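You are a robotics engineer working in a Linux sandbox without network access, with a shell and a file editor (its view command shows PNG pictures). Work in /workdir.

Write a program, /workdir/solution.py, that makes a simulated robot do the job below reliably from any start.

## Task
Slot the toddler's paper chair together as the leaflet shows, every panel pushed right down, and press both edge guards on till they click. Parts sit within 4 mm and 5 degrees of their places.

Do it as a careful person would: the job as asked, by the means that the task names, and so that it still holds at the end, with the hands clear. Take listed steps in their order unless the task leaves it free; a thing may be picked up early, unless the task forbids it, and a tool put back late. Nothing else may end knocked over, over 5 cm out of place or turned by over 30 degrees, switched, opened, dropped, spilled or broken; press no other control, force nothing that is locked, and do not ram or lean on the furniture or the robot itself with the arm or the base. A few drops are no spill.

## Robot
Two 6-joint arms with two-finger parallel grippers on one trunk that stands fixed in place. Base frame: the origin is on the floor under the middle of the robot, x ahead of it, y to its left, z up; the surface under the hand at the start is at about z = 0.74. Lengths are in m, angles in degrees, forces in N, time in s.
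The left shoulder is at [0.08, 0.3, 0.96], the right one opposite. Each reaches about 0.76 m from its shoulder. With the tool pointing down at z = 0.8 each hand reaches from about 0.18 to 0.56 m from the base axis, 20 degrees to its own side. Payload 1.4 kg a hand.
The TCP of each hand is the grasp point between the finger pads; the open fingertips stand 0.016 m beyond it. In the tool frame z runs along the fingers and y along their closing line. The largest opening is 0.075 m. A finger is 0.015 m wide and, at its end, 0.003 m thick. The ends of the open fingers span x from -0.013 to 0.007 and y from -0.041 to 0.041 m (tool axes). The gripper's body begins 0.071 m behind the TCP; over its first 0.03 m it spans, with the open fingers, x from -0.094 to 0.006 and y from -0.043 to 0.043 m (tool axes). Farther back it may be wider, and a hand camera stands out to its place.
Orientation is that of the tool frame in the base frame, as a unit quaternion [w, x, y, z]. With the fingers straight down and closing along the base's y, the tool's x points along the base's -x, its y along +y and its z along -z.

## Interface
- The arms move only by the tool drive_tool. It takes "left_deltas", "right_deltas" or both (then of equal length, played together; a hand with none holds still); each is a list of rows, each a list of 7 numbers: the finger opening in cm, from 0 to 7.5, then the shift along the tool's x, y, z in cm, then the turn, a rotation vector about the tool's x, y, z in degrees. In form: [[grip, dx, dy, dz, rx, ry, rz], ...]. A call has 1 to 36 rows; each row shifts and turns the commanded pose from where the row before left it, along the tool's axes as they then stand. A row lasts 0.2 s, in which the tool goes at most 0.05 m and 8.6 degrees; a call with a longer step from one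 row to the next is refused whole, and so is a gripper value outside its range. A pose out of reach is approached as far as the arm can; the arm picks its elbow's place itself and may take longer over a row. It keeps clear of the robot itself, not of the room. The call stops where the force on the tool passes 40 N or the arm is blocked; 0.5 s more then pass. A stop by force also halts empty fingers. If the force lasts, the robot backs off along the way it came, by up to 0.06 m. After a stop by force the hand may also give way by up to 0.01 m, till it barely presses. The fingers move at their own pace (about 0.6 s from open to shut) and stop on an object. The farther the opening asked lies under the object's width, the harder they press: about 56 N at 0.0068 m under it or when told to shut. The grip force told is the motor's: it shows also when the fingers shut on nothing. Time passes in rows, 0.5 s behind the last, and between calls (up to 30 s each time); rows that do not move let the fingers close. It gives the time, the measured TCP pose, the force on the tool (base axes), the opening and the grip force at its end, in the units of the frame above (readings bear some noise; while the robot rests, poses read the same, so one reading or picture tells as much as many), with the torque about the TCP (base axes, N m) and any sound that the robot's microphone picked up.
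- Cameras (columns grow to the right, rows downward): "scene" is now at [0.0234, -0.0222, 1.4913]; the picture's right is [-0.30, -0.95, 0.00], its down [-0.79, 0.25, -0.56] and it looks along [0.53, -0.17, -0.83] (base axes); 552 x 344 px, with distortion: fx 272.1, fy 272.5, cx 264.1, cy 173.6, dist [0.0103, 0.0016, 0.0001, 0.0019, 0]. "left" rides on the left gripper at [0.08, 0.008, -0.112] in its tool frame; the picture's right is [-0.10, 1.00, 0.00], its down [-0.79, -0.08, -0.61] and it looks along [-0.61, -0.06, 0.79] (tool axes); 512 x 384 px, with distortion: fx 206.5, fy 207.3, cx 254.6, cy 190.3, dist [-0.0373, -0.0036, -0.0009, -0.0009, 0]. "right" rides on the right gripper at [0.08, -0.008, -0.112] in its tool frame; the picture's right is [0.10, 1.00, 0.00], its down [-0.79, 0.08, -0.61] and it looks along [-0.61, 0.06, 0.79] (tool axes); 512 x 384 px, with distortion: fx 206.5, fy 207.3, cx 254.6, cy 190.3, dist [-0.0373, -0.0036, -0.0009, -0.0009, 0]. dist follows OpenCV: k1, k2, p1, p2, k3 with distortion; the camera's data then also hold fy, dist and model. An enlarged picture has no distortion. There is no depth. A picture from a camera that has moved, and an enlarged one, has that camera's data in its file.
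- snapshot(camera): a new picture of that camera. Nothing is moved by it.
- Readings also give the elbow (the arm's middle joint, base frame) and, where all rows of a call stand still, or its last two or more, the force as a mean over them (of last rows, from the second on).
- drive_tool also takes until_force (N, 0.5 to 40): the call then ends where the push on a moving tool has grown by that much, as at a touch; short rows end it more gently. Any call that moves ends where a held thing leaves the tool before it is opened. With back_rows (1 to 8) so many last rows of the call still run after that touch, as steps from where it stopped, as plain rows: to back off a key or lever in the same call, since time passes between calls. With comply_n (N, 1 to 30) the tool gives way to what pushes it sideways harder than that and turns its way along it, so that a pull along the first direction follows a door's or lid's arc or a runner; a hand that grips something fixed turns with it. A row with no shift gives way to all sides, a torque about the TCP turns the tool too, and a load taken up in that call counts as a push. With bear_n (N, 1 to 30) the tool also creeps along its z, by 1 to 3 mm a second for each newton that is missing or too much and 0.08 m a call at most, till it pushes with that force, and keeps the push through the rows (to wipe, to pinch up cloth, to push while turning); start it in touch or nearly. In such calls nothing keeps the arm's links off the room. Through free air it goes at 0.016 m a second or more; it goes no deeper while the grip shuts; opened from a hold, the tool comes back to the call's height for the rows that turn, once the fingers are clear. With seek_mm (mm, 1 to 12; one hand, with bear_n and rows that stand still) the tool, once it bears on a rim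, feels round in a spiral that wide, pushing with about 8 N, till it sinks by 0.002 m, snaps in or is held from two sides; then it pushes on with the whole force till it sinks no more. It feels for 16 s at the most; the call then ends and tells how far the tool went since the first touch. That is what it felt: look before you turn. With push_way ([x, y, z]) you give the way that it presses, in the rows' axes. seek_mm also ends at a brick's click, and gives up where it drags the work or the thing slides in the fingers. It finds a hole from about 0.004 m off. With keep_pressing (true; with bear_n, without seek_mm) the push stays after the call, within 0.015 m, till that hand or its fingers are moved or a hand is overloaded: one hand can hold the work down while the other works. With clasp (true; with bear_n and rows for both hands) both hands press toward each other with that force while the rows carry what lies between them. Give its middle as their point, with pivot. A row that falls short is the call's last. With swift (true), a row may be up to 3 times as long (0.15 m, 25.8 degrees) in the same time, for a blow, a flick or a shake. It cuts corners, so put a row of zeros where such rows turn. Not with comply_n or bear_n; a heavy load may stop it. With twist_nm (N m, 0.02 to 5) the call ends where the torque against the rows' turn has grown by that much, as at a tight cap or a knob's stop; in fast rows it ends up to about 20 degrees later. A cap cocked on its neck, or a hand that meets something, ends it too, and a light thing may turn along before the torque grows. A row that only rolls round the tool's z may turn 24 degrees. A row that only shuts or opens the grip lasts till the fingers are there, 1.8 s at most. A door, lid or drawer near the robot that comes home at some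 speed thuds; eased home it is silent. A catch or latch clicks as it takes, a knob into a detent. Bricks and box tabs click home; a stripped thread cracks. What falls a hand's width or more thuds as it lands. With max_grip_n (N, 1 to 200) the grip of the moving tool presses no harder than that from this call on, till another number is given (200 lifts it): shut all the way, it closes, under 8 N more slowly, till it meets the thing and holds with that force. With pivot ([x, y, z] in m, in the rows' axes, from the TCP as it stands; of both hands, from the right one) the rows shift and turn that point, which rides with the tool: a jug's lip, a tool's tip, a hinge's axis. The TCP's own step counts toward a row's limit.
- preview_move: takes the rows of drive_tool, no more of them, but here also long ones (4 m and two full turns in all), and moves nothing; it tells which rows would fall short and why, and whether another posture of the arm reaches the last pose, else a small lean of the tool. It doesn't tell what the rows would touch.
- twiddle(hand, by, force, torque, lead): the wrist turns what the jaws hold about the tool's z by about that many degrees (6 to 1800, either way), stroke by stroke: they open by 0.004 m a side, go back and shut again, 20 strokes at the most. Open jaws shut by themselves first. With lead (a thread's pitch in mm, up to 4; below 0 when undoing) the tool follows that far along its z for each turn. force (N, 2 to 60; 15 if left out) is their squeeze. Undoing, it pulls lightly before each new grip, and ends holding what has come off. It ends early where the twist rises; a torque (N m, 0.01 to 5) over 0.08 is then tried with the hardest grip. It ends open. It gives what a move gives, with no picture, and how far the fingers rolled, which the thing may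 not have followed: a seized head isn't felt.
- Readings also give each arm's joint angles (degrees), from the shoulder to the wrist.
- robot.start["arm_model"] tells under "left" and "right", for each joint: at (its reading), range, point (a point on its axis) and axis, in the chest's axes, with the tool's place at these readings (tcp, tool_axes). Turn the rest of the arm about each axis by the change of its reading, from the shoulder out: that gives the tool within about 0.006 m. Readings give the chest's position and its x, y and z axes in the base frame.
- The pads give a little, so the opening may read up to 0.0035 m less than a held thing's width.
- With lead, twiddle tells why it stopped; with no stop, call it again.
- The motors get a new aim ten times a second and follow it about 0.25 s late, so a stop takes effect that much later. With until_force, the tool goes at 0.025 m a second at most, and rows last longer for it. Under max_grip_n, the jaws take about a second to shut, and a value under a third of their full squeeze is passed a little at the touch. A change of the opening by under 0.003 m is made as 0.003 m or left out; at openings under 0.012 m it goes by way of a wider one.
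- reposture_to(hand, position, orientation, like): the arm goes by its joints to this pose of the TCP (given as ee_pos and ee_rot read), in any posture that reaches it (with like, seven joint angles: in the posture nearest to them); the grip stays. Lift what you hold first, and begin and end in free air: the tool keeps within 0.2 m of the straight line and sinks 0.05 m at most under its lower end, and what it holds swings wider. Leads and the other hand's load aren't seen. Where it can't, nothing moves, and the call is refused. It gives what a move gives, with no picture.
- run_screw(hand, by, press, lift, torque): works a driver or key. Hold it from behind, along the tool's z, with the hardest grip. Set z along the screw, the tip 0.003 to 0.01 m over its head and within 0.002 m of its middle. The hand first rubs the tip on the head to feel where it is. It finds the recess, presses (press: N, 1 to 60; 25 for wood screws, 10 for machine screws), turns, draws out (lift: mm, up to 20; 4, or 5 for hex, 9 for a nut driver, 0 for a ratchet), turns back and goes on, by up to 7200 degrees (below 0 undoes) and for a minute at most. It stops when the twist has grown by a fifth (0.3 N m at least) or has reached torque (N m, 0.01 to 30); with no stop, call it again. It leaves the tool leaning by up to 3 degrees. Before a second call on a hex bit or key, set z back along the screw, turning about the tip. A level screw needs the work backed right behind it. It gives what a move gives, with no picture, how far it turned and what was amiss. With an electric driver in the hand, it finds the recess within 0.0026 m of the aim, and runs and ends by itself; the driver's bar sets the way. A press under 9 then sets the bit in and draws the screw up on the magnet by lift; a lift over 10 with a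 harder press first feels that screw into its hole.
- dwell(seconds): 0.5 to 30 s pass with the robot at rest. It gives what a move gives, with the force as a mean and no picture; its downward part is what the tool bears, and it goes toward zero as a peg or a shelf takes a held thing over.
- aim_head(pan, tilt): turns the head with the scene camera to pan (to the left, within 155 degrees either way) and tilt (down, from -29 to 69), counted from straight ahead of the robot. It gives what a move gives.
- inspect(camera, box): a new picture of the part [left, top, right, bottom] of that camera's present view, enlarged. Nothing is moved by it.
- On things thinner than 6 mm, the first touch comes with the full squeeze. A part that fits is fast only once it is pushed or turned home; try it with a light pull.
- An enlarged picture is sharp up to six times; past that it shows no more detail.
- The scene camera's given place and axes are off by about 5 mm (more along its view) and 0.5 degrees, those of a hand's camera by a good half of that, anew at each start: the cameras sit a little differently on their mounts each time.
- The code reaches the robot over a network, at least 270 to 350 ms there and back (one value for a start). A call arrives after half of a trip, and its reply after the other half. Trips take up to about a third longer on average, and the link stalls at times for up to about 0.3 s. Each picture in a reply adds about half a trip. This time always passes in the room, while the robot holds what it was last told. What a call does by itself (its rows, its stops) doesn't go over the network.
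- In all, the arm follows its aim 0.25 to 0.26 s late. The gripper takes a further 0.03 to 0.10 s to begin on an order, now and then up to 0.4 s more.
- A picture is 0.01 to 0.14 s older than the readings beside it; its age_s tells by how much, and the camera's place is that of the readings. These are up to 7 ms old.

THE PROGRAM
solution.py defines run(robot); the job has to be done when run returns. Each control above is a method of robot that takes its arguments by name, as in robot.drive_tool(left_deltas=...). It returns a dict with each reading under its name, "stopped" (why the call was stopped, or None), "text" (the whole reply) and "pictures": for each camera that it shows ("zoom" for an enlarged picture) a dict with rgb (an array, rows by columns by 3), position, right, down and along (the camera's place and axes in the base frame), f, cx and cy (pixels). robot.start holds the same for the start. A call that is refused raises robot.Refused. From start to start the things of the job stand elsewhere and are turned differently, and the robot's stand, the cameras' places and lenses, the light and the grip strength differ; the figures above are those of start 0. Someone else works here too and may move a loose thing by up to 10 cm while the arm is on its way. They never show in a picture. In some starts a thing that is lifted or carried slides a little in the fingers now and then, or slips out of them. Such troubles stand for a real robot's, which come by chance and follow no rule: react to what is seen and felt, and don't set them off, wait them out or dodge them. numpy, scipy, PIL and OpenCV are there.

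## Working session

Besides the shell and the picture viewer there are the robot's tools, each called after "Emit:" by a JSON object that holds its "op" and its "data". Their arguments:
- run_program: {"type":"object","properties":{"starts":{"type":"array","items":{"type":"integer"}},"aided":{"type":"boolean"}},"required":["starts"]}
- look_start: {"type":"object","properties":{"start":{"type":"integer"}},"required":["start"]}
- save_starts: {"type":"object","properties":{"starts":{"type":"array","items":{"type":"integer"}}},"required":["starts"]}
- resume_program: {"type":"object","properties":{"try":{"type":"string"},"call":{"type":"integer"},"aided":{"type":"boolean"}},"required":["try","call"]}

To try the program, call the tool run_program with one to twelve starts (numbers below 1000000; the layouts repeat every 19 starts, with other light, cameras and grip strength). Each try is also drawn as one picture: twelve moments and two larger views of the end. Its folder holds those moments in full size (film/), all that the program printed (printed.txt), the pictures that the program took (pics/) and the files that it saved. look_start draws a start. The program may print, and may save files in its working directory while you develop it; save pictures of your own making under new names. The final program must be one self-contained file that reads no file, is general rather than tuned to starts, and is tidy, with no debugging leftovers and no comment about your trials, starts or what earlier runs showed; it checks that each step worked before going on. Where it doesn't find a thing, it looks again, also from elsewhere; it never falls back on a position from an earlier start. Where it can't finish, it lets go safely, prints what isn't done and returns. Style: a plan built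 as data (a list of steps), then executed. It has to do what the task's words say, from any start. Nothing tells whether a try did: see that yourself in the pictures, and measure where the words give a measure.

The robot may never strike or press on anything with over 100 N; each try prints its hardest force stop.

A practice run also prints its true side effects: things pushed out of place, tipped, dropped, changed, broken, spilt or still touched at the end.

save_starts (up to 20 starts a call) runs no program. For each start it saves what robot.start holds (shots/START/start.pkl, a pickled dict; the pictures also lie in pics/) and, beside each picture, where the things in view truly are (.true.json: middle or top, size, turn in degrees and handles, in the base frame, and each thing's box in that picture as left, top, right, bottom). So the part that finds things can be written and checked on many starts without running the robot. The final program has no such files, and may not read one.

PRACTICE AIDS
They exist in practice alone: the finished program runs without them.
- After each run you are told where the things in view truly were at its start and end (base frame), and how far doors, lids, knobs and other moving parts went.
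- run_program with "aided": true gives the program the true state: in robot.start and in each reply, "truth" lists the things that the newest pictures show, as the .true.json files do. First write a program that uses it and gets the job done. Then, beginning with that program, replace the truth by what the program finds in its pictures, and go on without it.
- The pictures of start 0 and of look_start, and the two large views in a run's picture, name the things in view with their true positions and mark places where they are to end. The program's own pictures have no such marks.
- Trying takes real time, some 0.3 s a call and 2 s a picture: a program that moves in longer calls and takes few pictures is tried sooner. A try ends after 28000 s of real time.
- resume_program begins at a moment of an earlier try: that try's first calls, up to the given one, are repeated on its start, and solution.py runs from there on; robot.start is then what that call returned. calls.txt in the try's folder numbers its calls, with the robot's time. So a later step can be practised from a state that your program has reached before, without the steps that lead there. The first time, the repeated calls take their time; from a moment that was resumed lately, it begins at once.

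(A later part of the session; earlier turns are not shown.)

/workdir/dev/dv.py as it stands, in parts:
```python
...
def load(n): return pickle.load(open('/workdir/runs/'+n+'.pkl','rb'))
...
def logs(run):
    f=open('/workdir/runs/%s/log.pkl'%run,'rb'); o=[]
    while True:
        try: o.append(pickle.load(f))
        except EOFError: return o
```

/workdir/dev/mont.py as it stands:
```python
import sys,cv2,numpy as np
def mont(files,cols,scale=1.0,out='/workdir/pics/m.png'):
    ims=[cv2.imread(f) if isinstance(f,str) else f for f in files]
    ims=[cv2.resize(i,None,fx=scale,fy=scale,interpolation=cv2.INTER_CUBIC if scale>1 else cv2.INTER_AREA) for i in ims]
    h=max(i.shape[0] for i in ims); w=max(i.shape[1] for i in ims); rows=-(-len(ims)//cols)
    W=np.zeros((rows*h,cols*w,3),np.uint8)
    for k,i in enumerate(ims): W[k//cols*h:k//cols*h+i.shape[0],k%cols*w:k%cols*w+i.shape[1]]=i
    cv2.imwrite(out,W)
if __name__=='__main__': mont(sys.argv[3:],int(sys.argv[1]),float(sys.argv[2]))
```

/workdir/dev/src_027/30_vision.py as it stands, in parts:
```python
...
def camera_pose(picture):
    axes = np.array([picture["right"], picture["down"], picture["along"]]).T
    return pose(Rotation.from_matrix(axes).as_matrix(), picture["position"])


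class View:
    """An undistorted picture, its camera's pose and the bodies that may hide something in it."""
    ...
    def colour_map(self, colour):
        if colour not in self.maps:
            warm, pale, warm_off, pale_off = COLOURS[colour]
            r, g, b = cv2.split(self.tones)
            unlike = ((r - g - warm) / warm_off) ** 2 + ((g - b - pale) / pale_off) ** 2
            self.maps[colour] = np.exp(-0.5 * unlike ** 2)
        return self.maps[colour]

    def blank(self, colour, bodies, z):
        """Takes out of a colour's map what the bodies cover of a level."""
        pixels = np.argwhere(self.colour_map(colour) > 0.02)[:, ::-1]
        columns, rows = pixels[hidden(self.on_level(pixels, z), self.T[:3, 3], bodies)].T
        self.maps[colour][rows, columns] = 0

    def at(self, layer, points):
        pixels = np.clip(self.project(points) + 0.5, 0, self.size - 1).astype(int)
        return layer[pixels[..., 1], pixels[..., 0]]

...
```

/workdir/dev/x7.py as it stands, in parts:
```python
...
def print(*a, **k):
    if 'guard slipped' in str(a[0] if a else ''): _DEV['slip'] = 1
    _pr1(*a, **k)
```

```bash
cd /workdir/dev; python3 - <<'E'
import json,glob
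print(json.dumps(json.load(open('/workdir/runs/029_start195/pics/006_scene.json')))[:600])
from dv import *
L=logs('029_start195')
for n,name,k,r,c in L[:20]:
    print(n,name,k if name!='drive_tool' else '')
t=L[4][3].get('truth')
for x in t: print({k:v for k,v in x.items() if k in('name','centre','yaw','size','tilt','top')})
E
```

```text
{"position": [0.0303, -0.0001, 1.4954], "right": [-0.0011, -1.0, 0.0], "down": [-0.7984, 0.0009, -0.6021], "along": [0.6021, -0.0007, -0.7984], "f": 232.7, "cx": 264.1, "cy": 173.6, "fy": 233.1, "dist": [0.0103, 0.0016, 0.0001, 0.0019, 0], "model": "radial", "age_s": 0.03}
1 drive_tool 
2 snapshot {'camera': 'left'}
3 snapshot {'camera': 'right'}
4 aim_head {'pan': 0, 'tilt': 53}
5 snapshot {'camera': 'scene'}
6 inspect {'camera': 'scene', 'box': [122, 90, 374, 247]}
7 inspect {'camera': 'scene', 'box': [72, 147, 243, 254]}
8 inspect {'camera': 'scene', 'box': [313, 153, 454, 240]}
9 inspect {'camera': 'scene', 'box': [218, 131, 344, 210]}
10 inspect {'camera': 'scene', 'box': [218, 119, 336, 192]}
11 inspect {'camera': 'scene', 'box': [218, 118, 333, 190]}
12 inspect {'camera': 'scene', 'box': [214, 129, 339, 206]}
13 inspect {'camera': 'scene', 'box': [215, 126, 337, 202]}
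14 inspect {'camera': 'scene', 'box': [221, 126, 344, 203]}
15 inspect {'camera': 'scene', 'box': [226, 137, 336, 206]}
16 inspect {'camera': 'scene', 'box': [230, 132, 336, 198]}
17 inspect {'camera': 'scene', 'box': [219, 120, 332, 190]}
18 aim_head {'pan': 8, 'tilt': 58}
19 snapshot {'camera': 'scene'}
20 inspect {'camera': 'scene', 'box': [136, 60, 398, 223]}
{'name': 'toddler chair frame', 'centre': [0.481, 0.047, 0.912], 'size': [0.246, 0.297, 0.344], 'yaw': -91.0, 'tilt': 0}
{'name': 'slotted cross bar', 'centre': [0.474, 0.299, 0.794], 'size': [0.292, 0.006, 0.09], 'yaw': -14.0, 'tilt': 0}
{'name': 'slotted cross bar', 'centre': [0.466, 0.266, 0.794], 'size': [0.292, 0.006, 0.09], 'yaw': -14.0, 'tilt': 0}
{'name': 'seat rib', 'centre': [0.537, 0.388, 0.784], 'size': [0.216, 0.006, 0.07], 'yaw': -14.0, 'tilt': 0}
{'name': 'seat rib', 'centre': [0.529, 0.355, 0.784], 'size': [0.216, 0.006, 0.07], 'yaw': -14.0, 'tilt': 0}
{'name': 'seat rib', 'centre': [0.521, 0.322, 0.784], 'size': [0.216, 0.006, 0.07], 'yaw': -14.0, 'tilt': 0}
{'name': 'back slat', 'centre': [0.514, 0.464, 0.775], 'size': [0.292, 0.006, 0.052], 'yaw': -14.0, 'tilt': 0}
{'name': 'back slat', 'centre': [0.506, 0.431, 0.775], 'size': [0.292, 0.006, 0.052], 'yaw': -14.0, 'tilt': 0}
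{'name': 'back slat', 'centre': [0.522, 0.497, 0.775], 'size': [0.292, 0.006, 0.052], 'yaw': -14.0, 'tilt': 0}
{'name': 'seat channel', 'centre': [0.479, -0.132, 0.771], 'size': [0.292, 0.048, 0.053], 'yaw': 5.0, 'tilt': 12}
{'name': 'seat channel', 'centre': [0.49, -0.249, 0.775], 'size': [0.292, 0.048, 0.053], 'yaw': 0.0, 'tilt': 0}
{'name': 'seat channel', 'centre': [0.49, -0.321, 0.775], 'size': [0.292, 0.048, 0.053], 'yaw': 0.0, 'tilt': 0}
{'name': 'seat channel', 'centre': [0.475, -0.438, 0.774], 'size': [0.292, 0.048, 0.053], 'yaw': -22.0, 'tilt': 6}
{'name': 'edge guard', 'centre': [0.361, 0.424, 0.755], 'size': [0.013, 0.036, 0.017], 'yaw': -159.0, 'tilt': 90}
{'name': 'edge guard', 'centre': [0.369, 0.375, 0.757], 'size': [0.013, 0.036, 0.017], 'yaw': -104.0, 'tilt': 0}
```

```bash
cd /workdir/dev; cat src/20_shapes.py | head -131; cat src/45_fallen.py
```

```text
# ---------------------------------------------------------------- shapes (given in mm)

class Shape:
    """Solid boxes, and short pieces of the edges that a camera may see."""

    def __init__(self, boxes, edges=(), piece=9.0, skin=4.0):
        self.skin = skin * MM  # how deep within the boxes an edge may lie
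        self.boxes = np.array(boxes, float).reshape(-1, 3, 2).transpose(0, 2, 1) * MM
        self.hull = np.array([self.boxes[:, 0].min(0), self.boxes[:, 1].max(0)])
        self.corners = np.array(list(itertools.product(*self.hull.T)))
        random, sizes = np.random.default_rng(0), self.boxes[:, 1] - self.boxes[:, 0]
        which = random.choice(len(sizes), 48, p=sizes.prod(1) / sizes.prod(1).sum())
        self.inside = self.boxes[which, 0] + sizes[which] * random.uniform(0.1, 0.9, (48, 3))
        lines = [np.linspace(a, b, int((b - a) / 0.018) + 2) for a, b in self.hull.T + [2 * MM, -2 * MM]]
        self.balls = np.array([(*p, 2 * MM) for p in itertools.product(*lines)
                               if any(v in (line[0], line[-1]) for v, line in zip(p, lines))])
        pieces = []
        for a, b, face1, face2 in edges:
            count = max(1, round(np.linalg.norm(b - a) / piece))
            pieces += [(a + (b - a) * (k + 0.5) / count, 0.42 * (b - a) / count, face1, face2) for k in range(count)]
        pieces = np.array(pieces, float).reshape(-1, 4, 3)
        self.middle, self.half, self.faces = pieces[:, 0] * MM, pieces[:, 1] * MM, pieces[:, 2:]
        self.at_end = (abs(self.middle[:, 0]) > self.hull[1, 0] - 4 * MM) & (abs(unit(self.half)[:, 0]) < 0.8)


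def slotted(x0, x1, z, slots=()):
    """The corners of a level rim; each slot is (middle, width, height of its end)."""
    rim = [(x0, z)]
    for x, width, end in slots:
        rim += [(x - width / 2, z), (x - width / 2, end), (x + width / 2, end), (x + width / 2, z)]
    return rim + [(x1, z)]


def board(top, bottom, middle=0.0, axes=(X, Y, Z), thick=6.0, chamfer=3.0, rims=None):
    """Boxes and edges of a board cut along two rims; rims limits its edges to a range of heights."""
    along, across, up = axes
    boxes, edges, outline = [], [], []
    cuts = sorted({x for x, _ in top + bottom})
    for a, b in zip(cuts, cuts[1:]):
        low, high = ([z for x, z in rim if x <= a][-1] for rim in (bottom, top))
        ends = [along * a + across * (middle - thick / 2) + up * low,
                along * b + across * (middle + thick / 2) + up * high]
        boxes.append(np.sort(ends, axis=0).T)
    corners = np.array(top + bottom[::-1], float)
    for before, corner, after in zip(np.roll(corners, 1, 0), corners, np.roll(corners, -1, 0)):
        into, out = unit(corner - before), unit(after - corner)
        convex = into[0] * out[1] < into[1] * out[0]
        outline += [corner - chamfer * into, corner + chamfer * out] if convex and chamfer else [corner]
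    points = np.array(outline) @ [along, up] + across * middle
    ways = unit(np.roll(outline, -1, 0) - outline)
    normals = np.c_[-ways[:, 1], ways[:, 0]] @ [along, up]
    side = across * thick / 2
    for k, (a, b) in enumerate(zip(points, np.roll(points, -1, 0))):
        if rims and max(a @ up, b @ up) > rims:
            continue
        edges.append((a - side, a + side, normals[k - 1], normals[k]))
        if np.linalg.norm(b - a) > 4.5:
            edges += [(a + s * side, b + s * side, normals[k], s * across) for s in (-1, 1)]
    return boxes, edges


def block(x, y, z):
    return board(slotted(*x, z[1]), slotted(*x, z[0]), sum(y) / 2, thick=y[1] - y[0], chamfer=0)


def joined(*pieces, **options):
    return Shape([b for boxes, _ in pieces for b in boxes], [e for _, edges in pieces for e in edges], **options)


SEAT, SEAT_TOP = 154.0, 160.0
SIDE_Y = 120.0
BAR_X = (-108.5, 41.5)
RIB_Y = (-60.0, 0.0, 60.0)
CHANNEL_X = (-108.5, -58.5, -8.5, 41.5)
SLAT_X = (83.5, 105.5, 127.5)
SLAT_FOOT = (186.0, 240.0, 294.0)
POST_TOP = 344.0
PLATE = 9.0


def frame_shape():
    notch = SEAT - 25
    top = slotted(-148.5, 69.5, SEAT, [(-129.5, 8, notch), (BAR_X[0], 8, SEAT - 45), (-83.5, 16, notch),
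                                       (-33.5, 16, notch), (16.5, 16, notch), (BAR_X[1], 8, SEAT - 45),
                                       (62.5, 8, notch)])
    for x0, x1, z, x, foot in zip((69.5, 92.5, 114.5), (92.5, 114.5, 148.5), (214, 268, POST_TOP), SLAT_X, SLAT_FOOT):
        top += slotted(x0, x1, z, [(x, 8, foot)])
    sides = [board(top, slotted(-148.5, 148.5, 0), y) for y in (-SIDE_Y, SIDE_Y)]
    back = board(slotted(-117, 117, BACK_TOP), slotted(-117, 117, 0), BACK_X, (Y, X, Z), chamfer=0)
    return joined(*sides, back)


def channel_shape():
    foot = slotted(-146, 146, -26.5, [(x, 8, -4.5) for x in range(-120, 121, 60)])
    legs = [board(slotted(-146, 146, 26.5), foot, y, rims=20) for y in (-21, 21)]
    top = block((-146, 146), (-24, 24), (20.5, 26.5))
    upper = [e for e in top[1] if min(e[0][2], e[1][2]) > 26]
    ends = [(np.array([x, y, -23.5]), np.array([x, y, 26.5]), np.sign(x) * X, np.sign(abs(y) - 21) * np.sign(y) * Y)
            for x in (-146, 146) for y in (-24, -18, 18, 24)]
    return joined(*legs, (top[0], upper + ends))


def guard_shape():
    profile = board(slotted(-6.3, 6.3, 8.3), slotted(-6.3, 6.3, -8.3, [(0, 7.2, 4.3)]), 0, (Y, X, Z), 35.6, 0)
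    return joined(profile, piece=4.0, skin=0.1)


BACK_X, BACK_TOP = 143.5, 260.0
FRAME = frame_shape()
BAR = joined(board(slotted(-146, 146, 45, [(x, 8, 10) for x in RIB_Y]),
                   slotted(-146, 146, -45, [(x, 8, 0) for x in (-SIDE_Y, SIDE_Y)])))
RIB = joined(board(slotted(-108, 108, 35, [(-96, 8, 10), (-50, 16, 10), (0, 16, 10), (50, 16, 10), (96, 8, 10)]),
                   slotted(-108, 108, -35, [(x, 8, 0) for x in (-75, 75)])))
SLAT = joined(board(slotted(-146, 146, 26), slotted(-146, 146, -26, [(x, 8, -10) for x in (-SIDE_Y, SIDE_Y)])))
CHANNEL = channel_shape()
GUARD = guard_shape()
STAND = joined(block((-155, 155), (-140, 140), (0, PLATE)),
               *(block((x - 8, x + 8), (max(y - 13, -135), min(y + 13, 135)), (PLATE, 25))
                 for x in (-12, 84) for y in range(-136, 137, 34)))


class Body:
    """A thing at a pose; on is the body that it is slotted into, or the hand that holds it."""

    def __init__(self, name, shape, T, colour="brown", on=None):
        self.name, self.shape, self.T, self.colour, self.on = name, shape, T, colour, on

    def corners(self):
        return apply(self.T, self.shape.corners)


# ---------------------------------------------------------------- where a fallen part may lie

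TABLE_TOP = 0.74
GRID, GRID_SIZE = 0.003, (320, 600)
FALLEN_SPREAD = spread(3, [5, 1.2, 1.2])


def on_grid(points):
    return (points[..., :2] + [0, 0.9]) / GRID


def height_under(heights, points):
    columns, rows = np.moveaxis(np.int32(on_grid(points) + 0.5), -1, 0)
    return heights.take(rows * GRID_SIZE[0] + columns, mode="clip")


def box_corners(bodies):
    return [apply(body.T, list(itertools.product(*box.T))) for body in bodies for box in body.shape.boxes]


def paint(layer, pixels, value):
    cv2.fillConvexPoly(layer, cv2.convexHull(np.int32(pixels + 0.5)), value)


def relief(bodies):
    """How high the bodies stand, on a grid over the table."""
    heights = np.full(GRID_SIZE[::-1], TABLE_TOP, np.float32)
    for box in sorted(box_corners(bodies), key=lambda box: box[:, 2].max()):
        paint(heights, on_grid(box), box[:, 2].max())
    return heights


@functools.cache
def rim_of(shape):
    """Points close together along the outer edges of a part, 3 mm within it."""
    lines = [np.linspace(-half, half, int(half / 0.004) + 1) for half in shape.hull[1] - 3 * MM]
    return np.array([p for p in itertools.product(*lines) if sum(v in line[[0, -1]] for v, line in zip(p, lines)) > 1])


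def lowered(shape, heights, guesses):
    """The poses at which a part comes down on a relief, for rows of x, y, yaw, pitch and roll."""
    poses = np.tile(np.eye(4), (len(guesses), 1, 1))
    poses[:, :3, :3], poses[:, :2, 3] = Rotation.from_euler("ZYX", guesses[:, 2:]).as_matrix(), guesses[:, :2]
    rim = carried(poses, rim_of(shape))
    poses[:, 2, 3] = (height_under(heights, rim) - rim[..., 2]).max(1) + 3 * MM
    return poses


def direction(ways):
    return np.int32(np.arctan2(ways[..., 1], ways[..., 0]) * DIRECTIONS / np.pi + DIRECTIONS + 0.5) % DIRECTIONS


class Clues:
    """What a view shows of a part's colour, and of edges, that the known bodies do not explain."""

    def __init__(self, view, part, bodies, heights):
        self.view, self.shape, self.blurred = view, part.shape, {}
        expected, free = np.zeros(view.size[::-1], np.float32), np.pad(np.ones(view.size[::-1] - 2, np.float32), 1)
        for box in box_corners([body for body in bodies if body.colour == part.colour]):
            paint(expected, view.project(box), 1)
        for box in box_corners(view.covers):
            if (apply(inverse(view.T), box)[:, 2] > 0).all():
                paint(free, view.project(box), 0)
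        shown = view.colour_map(part.colour)
        self.colours = (shown * (1 - cv2.dilate(expected, None)) - 0.7 * (1 - shown)) * free
        self.edges = view.edge_maps(0) * free
        for body in bodies:
            index = seen_edges(view, body, bodies)
            ends = [view.project(apply(body.T, (body.shape.middle + s * body.shape.half)[index])) for s in (-1.2, 1.2)]
            for a, b, layer in zip(*np.int32(np.array(ends) + 0.5).tolist(), direction(ends[1] - ends[0])):
                for k in range(layer - 2, layer + 3):
                    cv2.line(self.edges[k % DIRECTIONS], a, b, 0, 2)
        eye, self.shade = view.T[:3, 3], heights  # below the shade a point is hidden
        for share in np.arange(0.2, 0.99, 0.005):
            toward_eye = np.c_[share * np.eye(2), (1 - share) * on_grid(eye)]
            nearer = cv2.warpAffine(heights, toward_eye, GRID_SIZE, flags=cv2.WARP_INVERSE_MAP)
            self.shade = np.maximum(self.shade, eye[2] + (nearer - eye[2]) / share)

    def merits(self, poses, blur, pick):
        """How well the part suits the clues at these poses, judged by some of its pieces of edge."""
        view, shape = self.view, self.shape
        if blur not in self.blurred:
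            self.blurred[blur] = np.array([cv2.GaussianBlur(layer, (0, 0), blur) * blur ** 0.7 for layer in self.edges])
        inside, middles = carried(poses, shape.inside[:len(pick) // 2]), carried(poses, shape.middle[pick])
        shown = [points[..., 2] > height_under(self.shade, points) - 4 * MM for points in (inside, middles)]
        eyes = np.einsum("nji,nj->ni", poses[:, :3, :3], view.T[:3, 3] - poses[:, :3, 3])
        facing = ((eyes @ shape.faces[pick].reshape(-1, 3).T).reshape(len(poses), -1, 2) > 0).any(2)
        pixels = view.project(middles)
        ways = view.project(carried(poses, (shape.middle + shape.half)[pick])) - pixels
        distances = np.linalg.norm(eyes, axis=1, keepdims=True)
        lengths = (np.linalg.norm(ways, axis=2) * distances / (view.f * 0.004)).clip(0, 1)
        columns, rows = np.moveaxis(np.int32(pixels + 0.5).clip(0, view.size - 1), -1, 0)
        edges = (self.blurred[blur][direction(ways), rows, columns] - 0.05) * lengths * facing * shown[1]
        areas = abs(unit(eyes)) @ unit(1 / shape.hull[1])
        return 2 * edges.mean(1) + areas * (view.at(self.colours, inside) * shown[0]).mean(1)


def fallen_poses(part, views, bodies, scatter, count=60000):
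    """Distinct poses round where a part was lost that rest on something and suit the pictures, the best first."""
    random, shape, heights = np.random.default_rng(0), part.shape, relief(bodies)
    clues = [Clues(view, part, bodies, heights) for view in views]
    tips = np.array([[0, 0, 0, 0, 0], [0, 0, 0, 4, 0], [0, 0, 0, -4, 0], [0, 0, 0, 0, 15], [0, 0, 0, 0, -15]]) * DEG
    guesses = random.normal(size=(count, 5)) * [scatter, scatter, 8 * scatter, 0.45, 9]
    guesses[:, :3] += [*part.T[:2, 3], heading(part.T)]
    guesses[::2, 3], guesses[::3, 4] = 0, random.integers(4, size=count // 3) * np.pi / 2
    for blur, keep, children in ((4, 3000, 6), (3, 1000, 12), (2, 400, 20), (1.5, 200, 30), (1, 200, 0)):
        pick, values = random.permutation(len(shape.middle))[:40 if blur > 2 else 120], []
        for some in np.array_split(guesses, len(guesses) // 2000):
            poses = lowered(shape, heights, some)
            values += list(np.mean([clue.merits(poses, blur, pick) for clue in clues], axis=0))
        best = np.argsort(values)[-6 * keep:]
        levels = np.array([lowered(shape, heights, guesses[best] + tip)[:, 2, 3] for tip in tips])
        best = best[np.argsort(30 * (levels[0] - levels.min(0) - 2 * MM).clip(0, 0.008) - np.take(values, best))]
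        kinds = np.round(guesses[best] / [0.08, 0.02, 0.2, 0.3, 0.6])
        parents = guesses[best[np.sort(np.unique(kinds, axis=0, return_index=True)[1])[:keep]]]
        steps = random.normal(size=(children, len(parents), 5)) * (random.random((children, len(parents), 5)) < 0.6)
        guesses = np.vstack([parents, *(parents + steps * blur * [0.003, 0.002, 0.012, 0.02, 0.05])])
    found = []
    for T in lowered(shape, heights, guesses):
        if all(abs(apply(T, shape.corners) - apply(other, shape.corners)).max() > 0.02 for other in found):
            found.append(T)
    return found[:12]


def best_fit(part, poses, views, bodies):
    """The part at the pose near one of these where it explains the most edges, and how many more than without it."""
    def explained(things):
        share, count = agreement(views, things, things)
        return (share - 0.6) * count

    fits, plain, twins = [], explained(bodies), [body for body in bodies if body.shape is part.shape]
    for T in poses:
        probe = Body(part.name, part.shape, T, part.colour)
        share = match(Freedom([probe], T, FALLEN_SPREAD), views, [probe], bodies, (1,), 1)
        inside = apply(probe.T, probe.shape.inside)
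        painted = np.concatenate([view.colour_at(part.colour, inside)[shown] for view in views
                                  for shown in [~hidden(inside, view.T[:3, 3], bodies + view.covers)]])
        if share > 0.5 and painted.sum() > 0.4 * len(painted) and overlap(probe, twins) < 0.3:
            fits.append((explained(bodies + [probe]) - plain, probe))
    return max(fits, key=lambda fit: fit[0], default=(0, None))


def best_side_up(part, views, bodies):
    return best_fit(part, [part.T @ pose(X * roll * DEG) for roll in (0, 90, 180, 270)], views, bodies)
```

```bash
cd /workdir/dev; cat > t100.py <<'E'
from dv import *
from PIL import Image
def pic(run,name):
    p=json.load(open(f'/workdir/runs/{run}/pics/{name}.json')); p['rgb']=np.array(Image.open(f'/workdir/runs/{run}/pics/{name}.png').convert('RGB')); return p
if __name__=='__main__':
    p=pic('029_start195','006_scene'); v=View(p,camera_pose(p))
    m=v.colour_map('brown')
    im=np.vstack([cv2.resize(v.rgb[100:260,80:440,::-1],None,fx=3,fy=3,interpolation=cv2.INTER_CUBIC),cv2.resize(cv2.cvtColor((m[100:260,80:440]*255).astype('u1'),cv2.COLOR_GRAY2BGR),None,fx=3,fy=3)])
    cv2.imwrite('/workdir/pics/m.png',im)
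    for y in (-0.132,-0.249,-0.321,-0.438):
        pts=np.array([[x,y,0.801] for x in np.linspace(0.44,0.52,9)])
        t=v.at(v.tones,pts); print(y,-np.diff(t).mean(0),t.mean(0))
    pts=np.array([[0.62,y,0.85] for y in np.linspace(-0.02,0.1,9)]); t=v.at(v.tones,pts); print('back',-np.diff(t).mean(0),t.mean(0))
E
python3 t100.py
```

```text
-0.132 [-0.008  0.193] [5.113 5.121 4.928]
-0.249 [-0.013  0.179] [5.177 5.19  5.011]
-0.321 [-0.012  0.189] [5.161 5.173 4.984]
-0.438 [-0.008  0.206] [5.104 5.111 4.905]
back [0.031 0.237] [4.723 4.692 4.455]
```

View /workdir/pics/m.png

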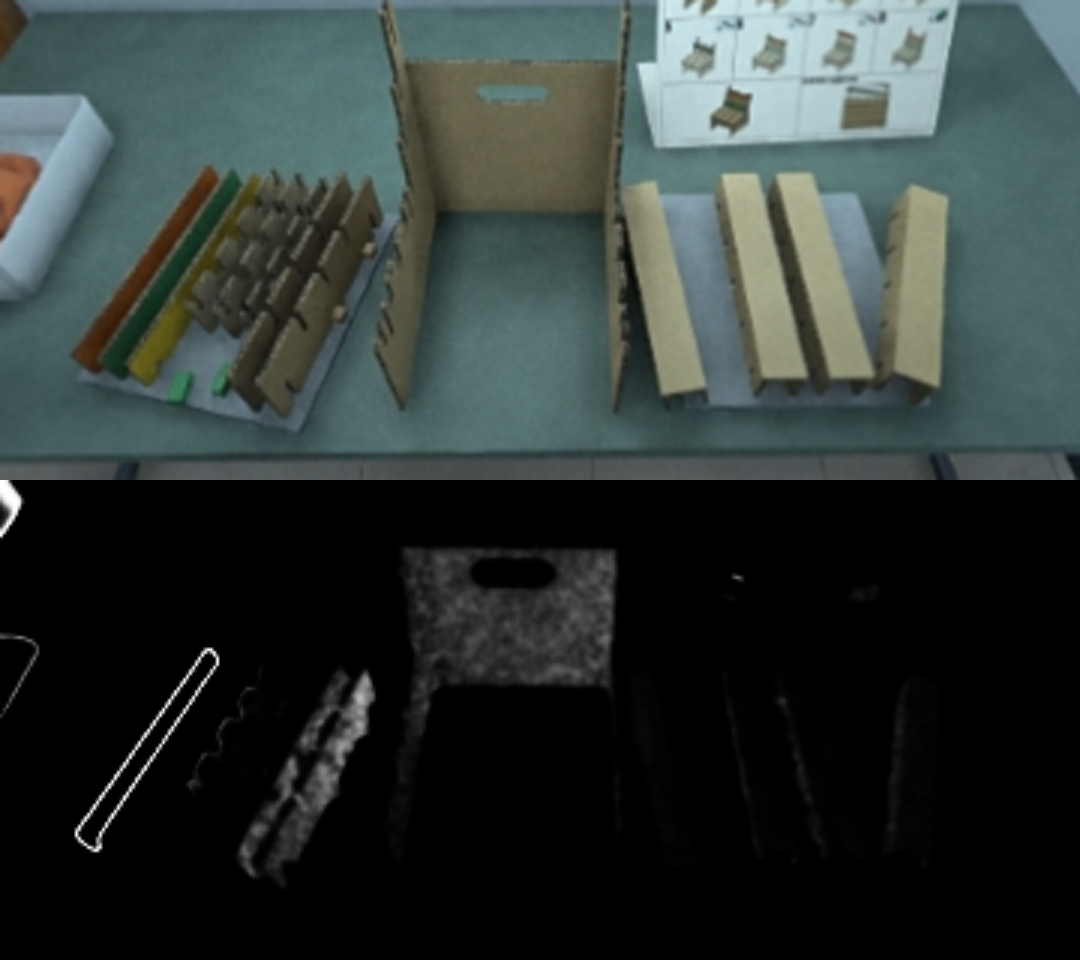

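```bash
cd /workdir/dev; grep -n "colour" src/*.py | grep -v "^src/30_vision\|^src/45_fallen" | cut -c1-190; ls /workdir/shots; ls -d /workdir/runs/02[2-9]*; ls /workdir/shots/0 /workdir/shots/0/pics; cat src/10_base.py | head -30
```

```text
src/20_shapes.py:125:    def __init__(self, name, shape, T, colour="brown", on=None):
src/20_shapes.py:126:        self.name, self.shape, self.T, self.colour, self.on = name, shape, T, colour, on
src/60_cell.py:47:        return [Body(name, shape, self.stand.T @ shift([x * MM, y * MM, PLATE * MM - shape.hull[0, 2]]), colour,
src/60_cell.py:48:                     self.stand) for name, shape, x, y, colour in RACK]
src/60_cell.py:267:                probe = Body(part.name, part.shape, pose(Z * heading(part.T), [*part.T[:2, 3], 0.8]), part.colour)
src/60_cell.py:305:        """How far ahead the table begins: where the colour sets in that it has between the frame's sides."""
src/80_guards.py:23:    mask = (view.colour_map("green") > 0.4).astype(np.uint8)
src/80_guards.py:25:        if body.colour == "green":
src/90_run.py:40:    *(Step(f"{colour} slat", slot_slat, in_chair(x, 0, foot + 10, -90))
src/90_run.py:41:      for colour, x, foot in zip(("green", "yellow", "red"), SLAT_X, SLAT_FOOT)),
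0
1
10
11
12
13
14
15
16
17
18
2
3
4
5
6
7
8
9
/workdir/runs/022_start134
/workdir/runs/022_start142
/workdir/runs/022_start147
/workdir/runs/022_start149
/workdir/runs/023_start152
/workdir/runs/023_start155
/workdir/runs/023_start157
/workdir/runs/023_start159
/workdir/runs/023_start163
/workdir/runs/023_start164
/workdir/runs/023_start169
/workdir/runs/023_start170
/workdir/runs/024_start152
/workdir/runs/024_start164
/workdir/runs/024_start169
/workdir/runs/024_start170
/workdir/runs/025_start152
/workdir/runs/026_start152
/workdir/runs/027_start191
/workdir/runs/027_start192
/workdir/runs/027_start194
/workdir/runs/027_start196
/workdir/runs/027_start198
/workdir/runs/027_start200
/workdir/runs/027_start203
/workdir/runs/027_start205
/workdir/runs/028_start190
/workdir/runs/028_start193
/workdir/runs/028_start195
/workdir/runs/028_start197
/workdir/runs/028_start199
/workdir/runs/028_start201
/workdir/runs/028_start202
/workdir/runs/028_start204
/workdir/runs/028_start206
/workdir/runs/028_start207
/workdir/runs/028_start208
/workdir/runs/028_start210
/workdir/runs/029_start195
/workdir/runs/029_start201
/workdir/runs/029_start208
/workdir/runs/029_start210
/workdir/shots/0:
pics
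start.pkl

/workdir/shots/0/pics:
000_left.json
000_left.png
000_left.true.json
000_right.json
000_right.png
000_right.true.json
000_scene.json
000_scene.png
000_scene.true.json
"""Slots the toddler's paper chair together and presses its two edge guards on.

Every part is found by fitting its outline to pictures of the head and hand cameras.
The same fit tells where a hand and what it holds truly are, and steers them.
"""
import collections
import contextlib
import functools
import itertools

import cv2
import numpy as np
from scipy.linalg import block_diag
from scipy.spatial.transform import Rotation

cv2.setNumThreads(1)

MM = 0.001
DEG = np.pi / 180
X, Y, Z = np.eye(3)


# ---------------------------------------------------------------- poses

def pose(turn=None, at=None):
    """A 4 x 4 pose from a rotation (matrix or vector) and a position."""
    T = np.eye(4)
    if turn is not None:
        turn = np.asarray(turn, float)
        T[:3, :3] = turn if turn.ndim == 2 else cv2.Rodrigues(turn)[0]
```

Emit:
{"op": "save_starts", "data": {"starts": [1000,1001,1002,1003,1004,1005,1006,1007,1008,1009,1010,1011,1012,1013,1014,1015,1016,1017,1018,1019]}}

```text
shots/1000: start.pkl, pics/000_scene.true.json, pics/000_right.true.json, pics/000_left.true.json
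shots/1001: start.pkl, pics/000_scene.true.json, pics/000_right.true.json, pics/000_left.true.json
shots/1002: start.pkl, pics/000_scene.true.json, pics/000_right.true.json, pics/000_left.true.json
shots/1003: start.pkl, pics/000_scene.true.json, pics/000_right.true.json, pics/000_left.true.json
shots/1004: start.pkl, pics/000_scene.true.json, pics/000_right.true.json, pics/000_left.true.json
shots/1005: start.pkl, pics/000_scene.true.json, pics/000_right.true.json, pics/000_left.true.json
shots/1006: start.pkl, pics/000_scene.true.json, pics/000_right.true.json, pics/000_left.true.json
shots/1007: start.pkl, pics/000_scene.true.json, pics/000_right.true.json, pics/000_left.true.json
shots/1008: start.pkl, pics/000_scene.true.json, pics/000_right.true.json, pics/000_left.true.json
shots/1009: start.pkl, pics/000_scene.true.json, pics/000_right.true.json, pics/000_left.true.json
shots/1010: start.pkl, pics/000_scene.true.json, pics/000_right.true.json, pics/000_left.true.json
shots/1011: start.pkl, pics/000_scene.true.json, pics/000_right.true.json, pics/000_left.true.json
shots/1012: start.pkl, pics/000_scene.true.json, pics/000_right.true.json, pics/000_left.true.json
shots/1013: start.pkl, pics/000_scene.true.json, pics/000_right.true.json, pics/000_left.true.json
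shots/1014: start.pkl, pics/000_scene.true.json, pics/000_right.true.json, pics/000_left.true.json
shots/1015: start.pkl, pics/000_scene.true.json, pics/000_right.true.json, pics/000_left.true.json
shots/1016: start.pkl, pics/000_scene.true.json, pics/000_right.true.json, pics/000_left.true.json
shots/1017: start.pkl, pics/000_scene.true.json, pics/000_right.true.json, pics/000_left.true.json
shots/1018: start.pkl, pics/000_scene.true.json, pics/000_right.true.json, pics/000_left.true.json
shots/1019: start.pkl, pics/000_scene.true.json, pics/000_right.true.json, pics/000_left.true.json
```

```bash
cd /workdir/dev
python3 - <<'E'
import cv2,glob,numpy as np
from mont import mont
fs=sorted(glob.glob('/workdir/runs/02[789]*/pics/006_scene.png'))[:20]
ims=[cv2.resize(cv2.imread(f),None,fx=.7,fy=.7,interpolation=cv2.INTER_AREA) for f in fs]
for im,f in zip(ims,fs): cv2.putText(im,f.split('/')[3],(3,14),0,.45,(0,255,255),1)
cv2.imwrite('/workdir/pics/m.png',np.vstack([np.hstack(ims[i:i+4]) for i in range(0,20,4)]))
E
sed -n 1,60p src/80_guards.py; cat /workdir/shots/1000/pics/000_scene.true.json | head -c 1500
```

```text
# ---------------------------------------------------------------- edge guards

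RESTS = [pose(X * roll * DEG, Z * height * MM) for roll, height in ((0, 8.5), (90, 6.5), (-90, 6.5), (180, 8.5))]
LYING_SPREAD = spread(2.5, 3)
SIDEWAYS_SPREAD = spread([3, 0.3, 3], [0.3, 1.5, 0.3])
GUARD_DEPTH = 0.012
CLICK_FORCES = (27, 33, 36, 38)


def floor_under(cell, view, patch):
    """The height of seat, stand or table, whichever the small thing in a patch of pixels lies on."""
    for body, height, half in ((cell.frame, SEAT_TOP, (0.135, 0.15)), (cell.stand, PLATE, STAND.hull[1, :2])):
        floor = TABLE_TOP + height * MM
        local = apply(inverse(body.T), view.on_level(patch, floor + 0.008))
        seated = body is cell.stand or any(part.shape is CHANNEL for part in cell.group(body))
        if seated and (abs(local[:, :2]) < half).all(1).mean() > 0.25:
            return floor
    return TABLE_TOP


def green_spots(cell, view):
    """The pixels of each green patch that no known thing accounts for, largest first."""
    mask = (view.colour_map("green") > 0.4).astype(np.uint8)
    for body in cell.things:
        if body.colour == "green":
            outline = cv2.convexHull(view.project(body.corners()).astype(np.int32))
            cv2.fillConvexPoly(mask, outline, 0)
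            cv2.polylines(mask, [outline], True, 0, 5)
    count, labels = cv2.connectedComponents(cv2.morphologyEx(mask, cv2.MORPH_OPEN, np.ones((2, 2), np.uint8)))
    spots = [np.argwhere(labels == k)[:, ::-1] for k in range(1, count)]
    depths = [apply(inverse(view.T), view.on_level(spot, TABLE_TOP))[:, 2].mean() for spot in spots]
    return sorted((spot for spot, depth in zip(spots, depths)
                   if depth > 0 and 60 < len(spot) * (depth / MM / view.f) ** 2 < 2500), key=len, reverse=True)


def guard_faces(T, eye, rays):
    """For each ray, a number for the face of a guard that it meets; 0 for none."""
    start, rays = apply(inverse(T), eye), (rays @ T[:3, :3])[:, None] + 1e-9
    ends = (GUARD.boxes[:, 0] - start) / rays, (GUARD.boxes[:, 1] - start) / rays
    entries = np.minimum(*ends)
    depths = np.where(entries.max(2) < np.maximum(*ends).min(2), entries.max(2), 9)
    index, box = np.arange(len(rays)), depths.argmin(1)
    axis = entries[index, box].argmax(1)
    inner = abs(start[axis] + depths[index, box] * rays[index, 0, axis]) < GUARD.hull[1, axis] - MM
    return (depths[index, box] < 9) * (1 + axis + 3 * inner)


def seam_lead(view, T):
    """For a guard on its side: how much plainer a seam shows by its closed edge, where it belongs, than opposite."""
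    across = np.outer((1, -1), np.arange(3.25, 6.1, 0.25))[..., None, None] * Z
    points = apply(T, (across + np.linspace(-14, 14, 29)[:, None] * X + Y * 6.3 * T[2, 1]) * MM)
    pixels = view.project(points).reshape(-1, 29, 2).astype(np.float32)
    tones = cv2.remap(view.tones[..., 1], pixels, None, cv2.INTER_LINEAR).mean(1).reshape(2, -1)
    closed, opened = abs(2 * tones[:, 3:-3] - tones[:, 6:] - tones[:, :-6]).max(1)
    return (closed - opened) * abs(T[2, 1])


def fit_guard(cell, view, spot, leans):
    """How well (up to 1) a guard on any of its faces at about a spot explains the picture, and its best pose.

{"time_s": 0.0, "things": [{"name": "toddler chair frame", "centre": [0.414, 0.015, 0.912], "size": [0.246, 0.297, 0.344], "yaw": -99.0, "tilt": 0, "foot_top_z": [0.74, 1.084], "box": [200, 92, 308, 253]}, {"name": "slotted cross bar", "centre": [0.381, 0.25, 0.794], "size": [0.292, 0.006, 0.09], "yaw": -3.0, "tilt": 0, "foot_top_z": [0.749, 0.839], "box": [166, 164, 194, 258]}, {"name": "slotted cross bar", "centre": [0.379, 0.216, 0.794], "size": [0.292, 0.006, 0.09], "yaw": -3.0, "tilt": 0, "foot_top_z": [0.749, 0.839], "box": [178, 164, 204, 258]}, {"name": "seat rib", "centre": [0.426, 0.35, 0.784], "size": [0.216, 0.006, 0.07], "yaw": -3.0, "tilt": 0, "foot_top_z": [0.749, 0.819], "box": [140, 168, 166, 233]}, {"name": "seat rib", "centre": [0.424, 0.316, 0.784], "size": [0.216, 0.006, 0.07], "yaw": -3.0, "tilt": 0, "foot_top_z": [0.749, 0.819], "box": [152, 174, 176, 233]}, {"name": "seat rib", "centre": [0.423, 0.282, 0.784], "size": [0.216, 0.006, 0.07], "yaw": -3.0, "tilt": 0, "foot_top_z": [0.749, 0.819], "box": [163, 167, 185, 232]}, {"name": "back slat", "centre": [0.389, 0.419, 0.775], "size": [0.292, 0.006, 0.052], "yaw": -3.0, "tilt": 0, "foot_top_z":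 [0.749, 0.801], "box": [111, 176, 149, 257]}, {"name": "back slat", "centre": [0.387, 0.385, 0.775], "size": [0.292, 0.006, 0.052], "yaw": -3.0, "tilt": 0, "foot_top_z": [0.749, 0.801], "box": [123, 174, 158, 258]}, {"name": "back slat", "centre": [0.39, 0.453, 0.775], "size": [0.292, 0.006, 0.052], "yaw": -3.0, 
```

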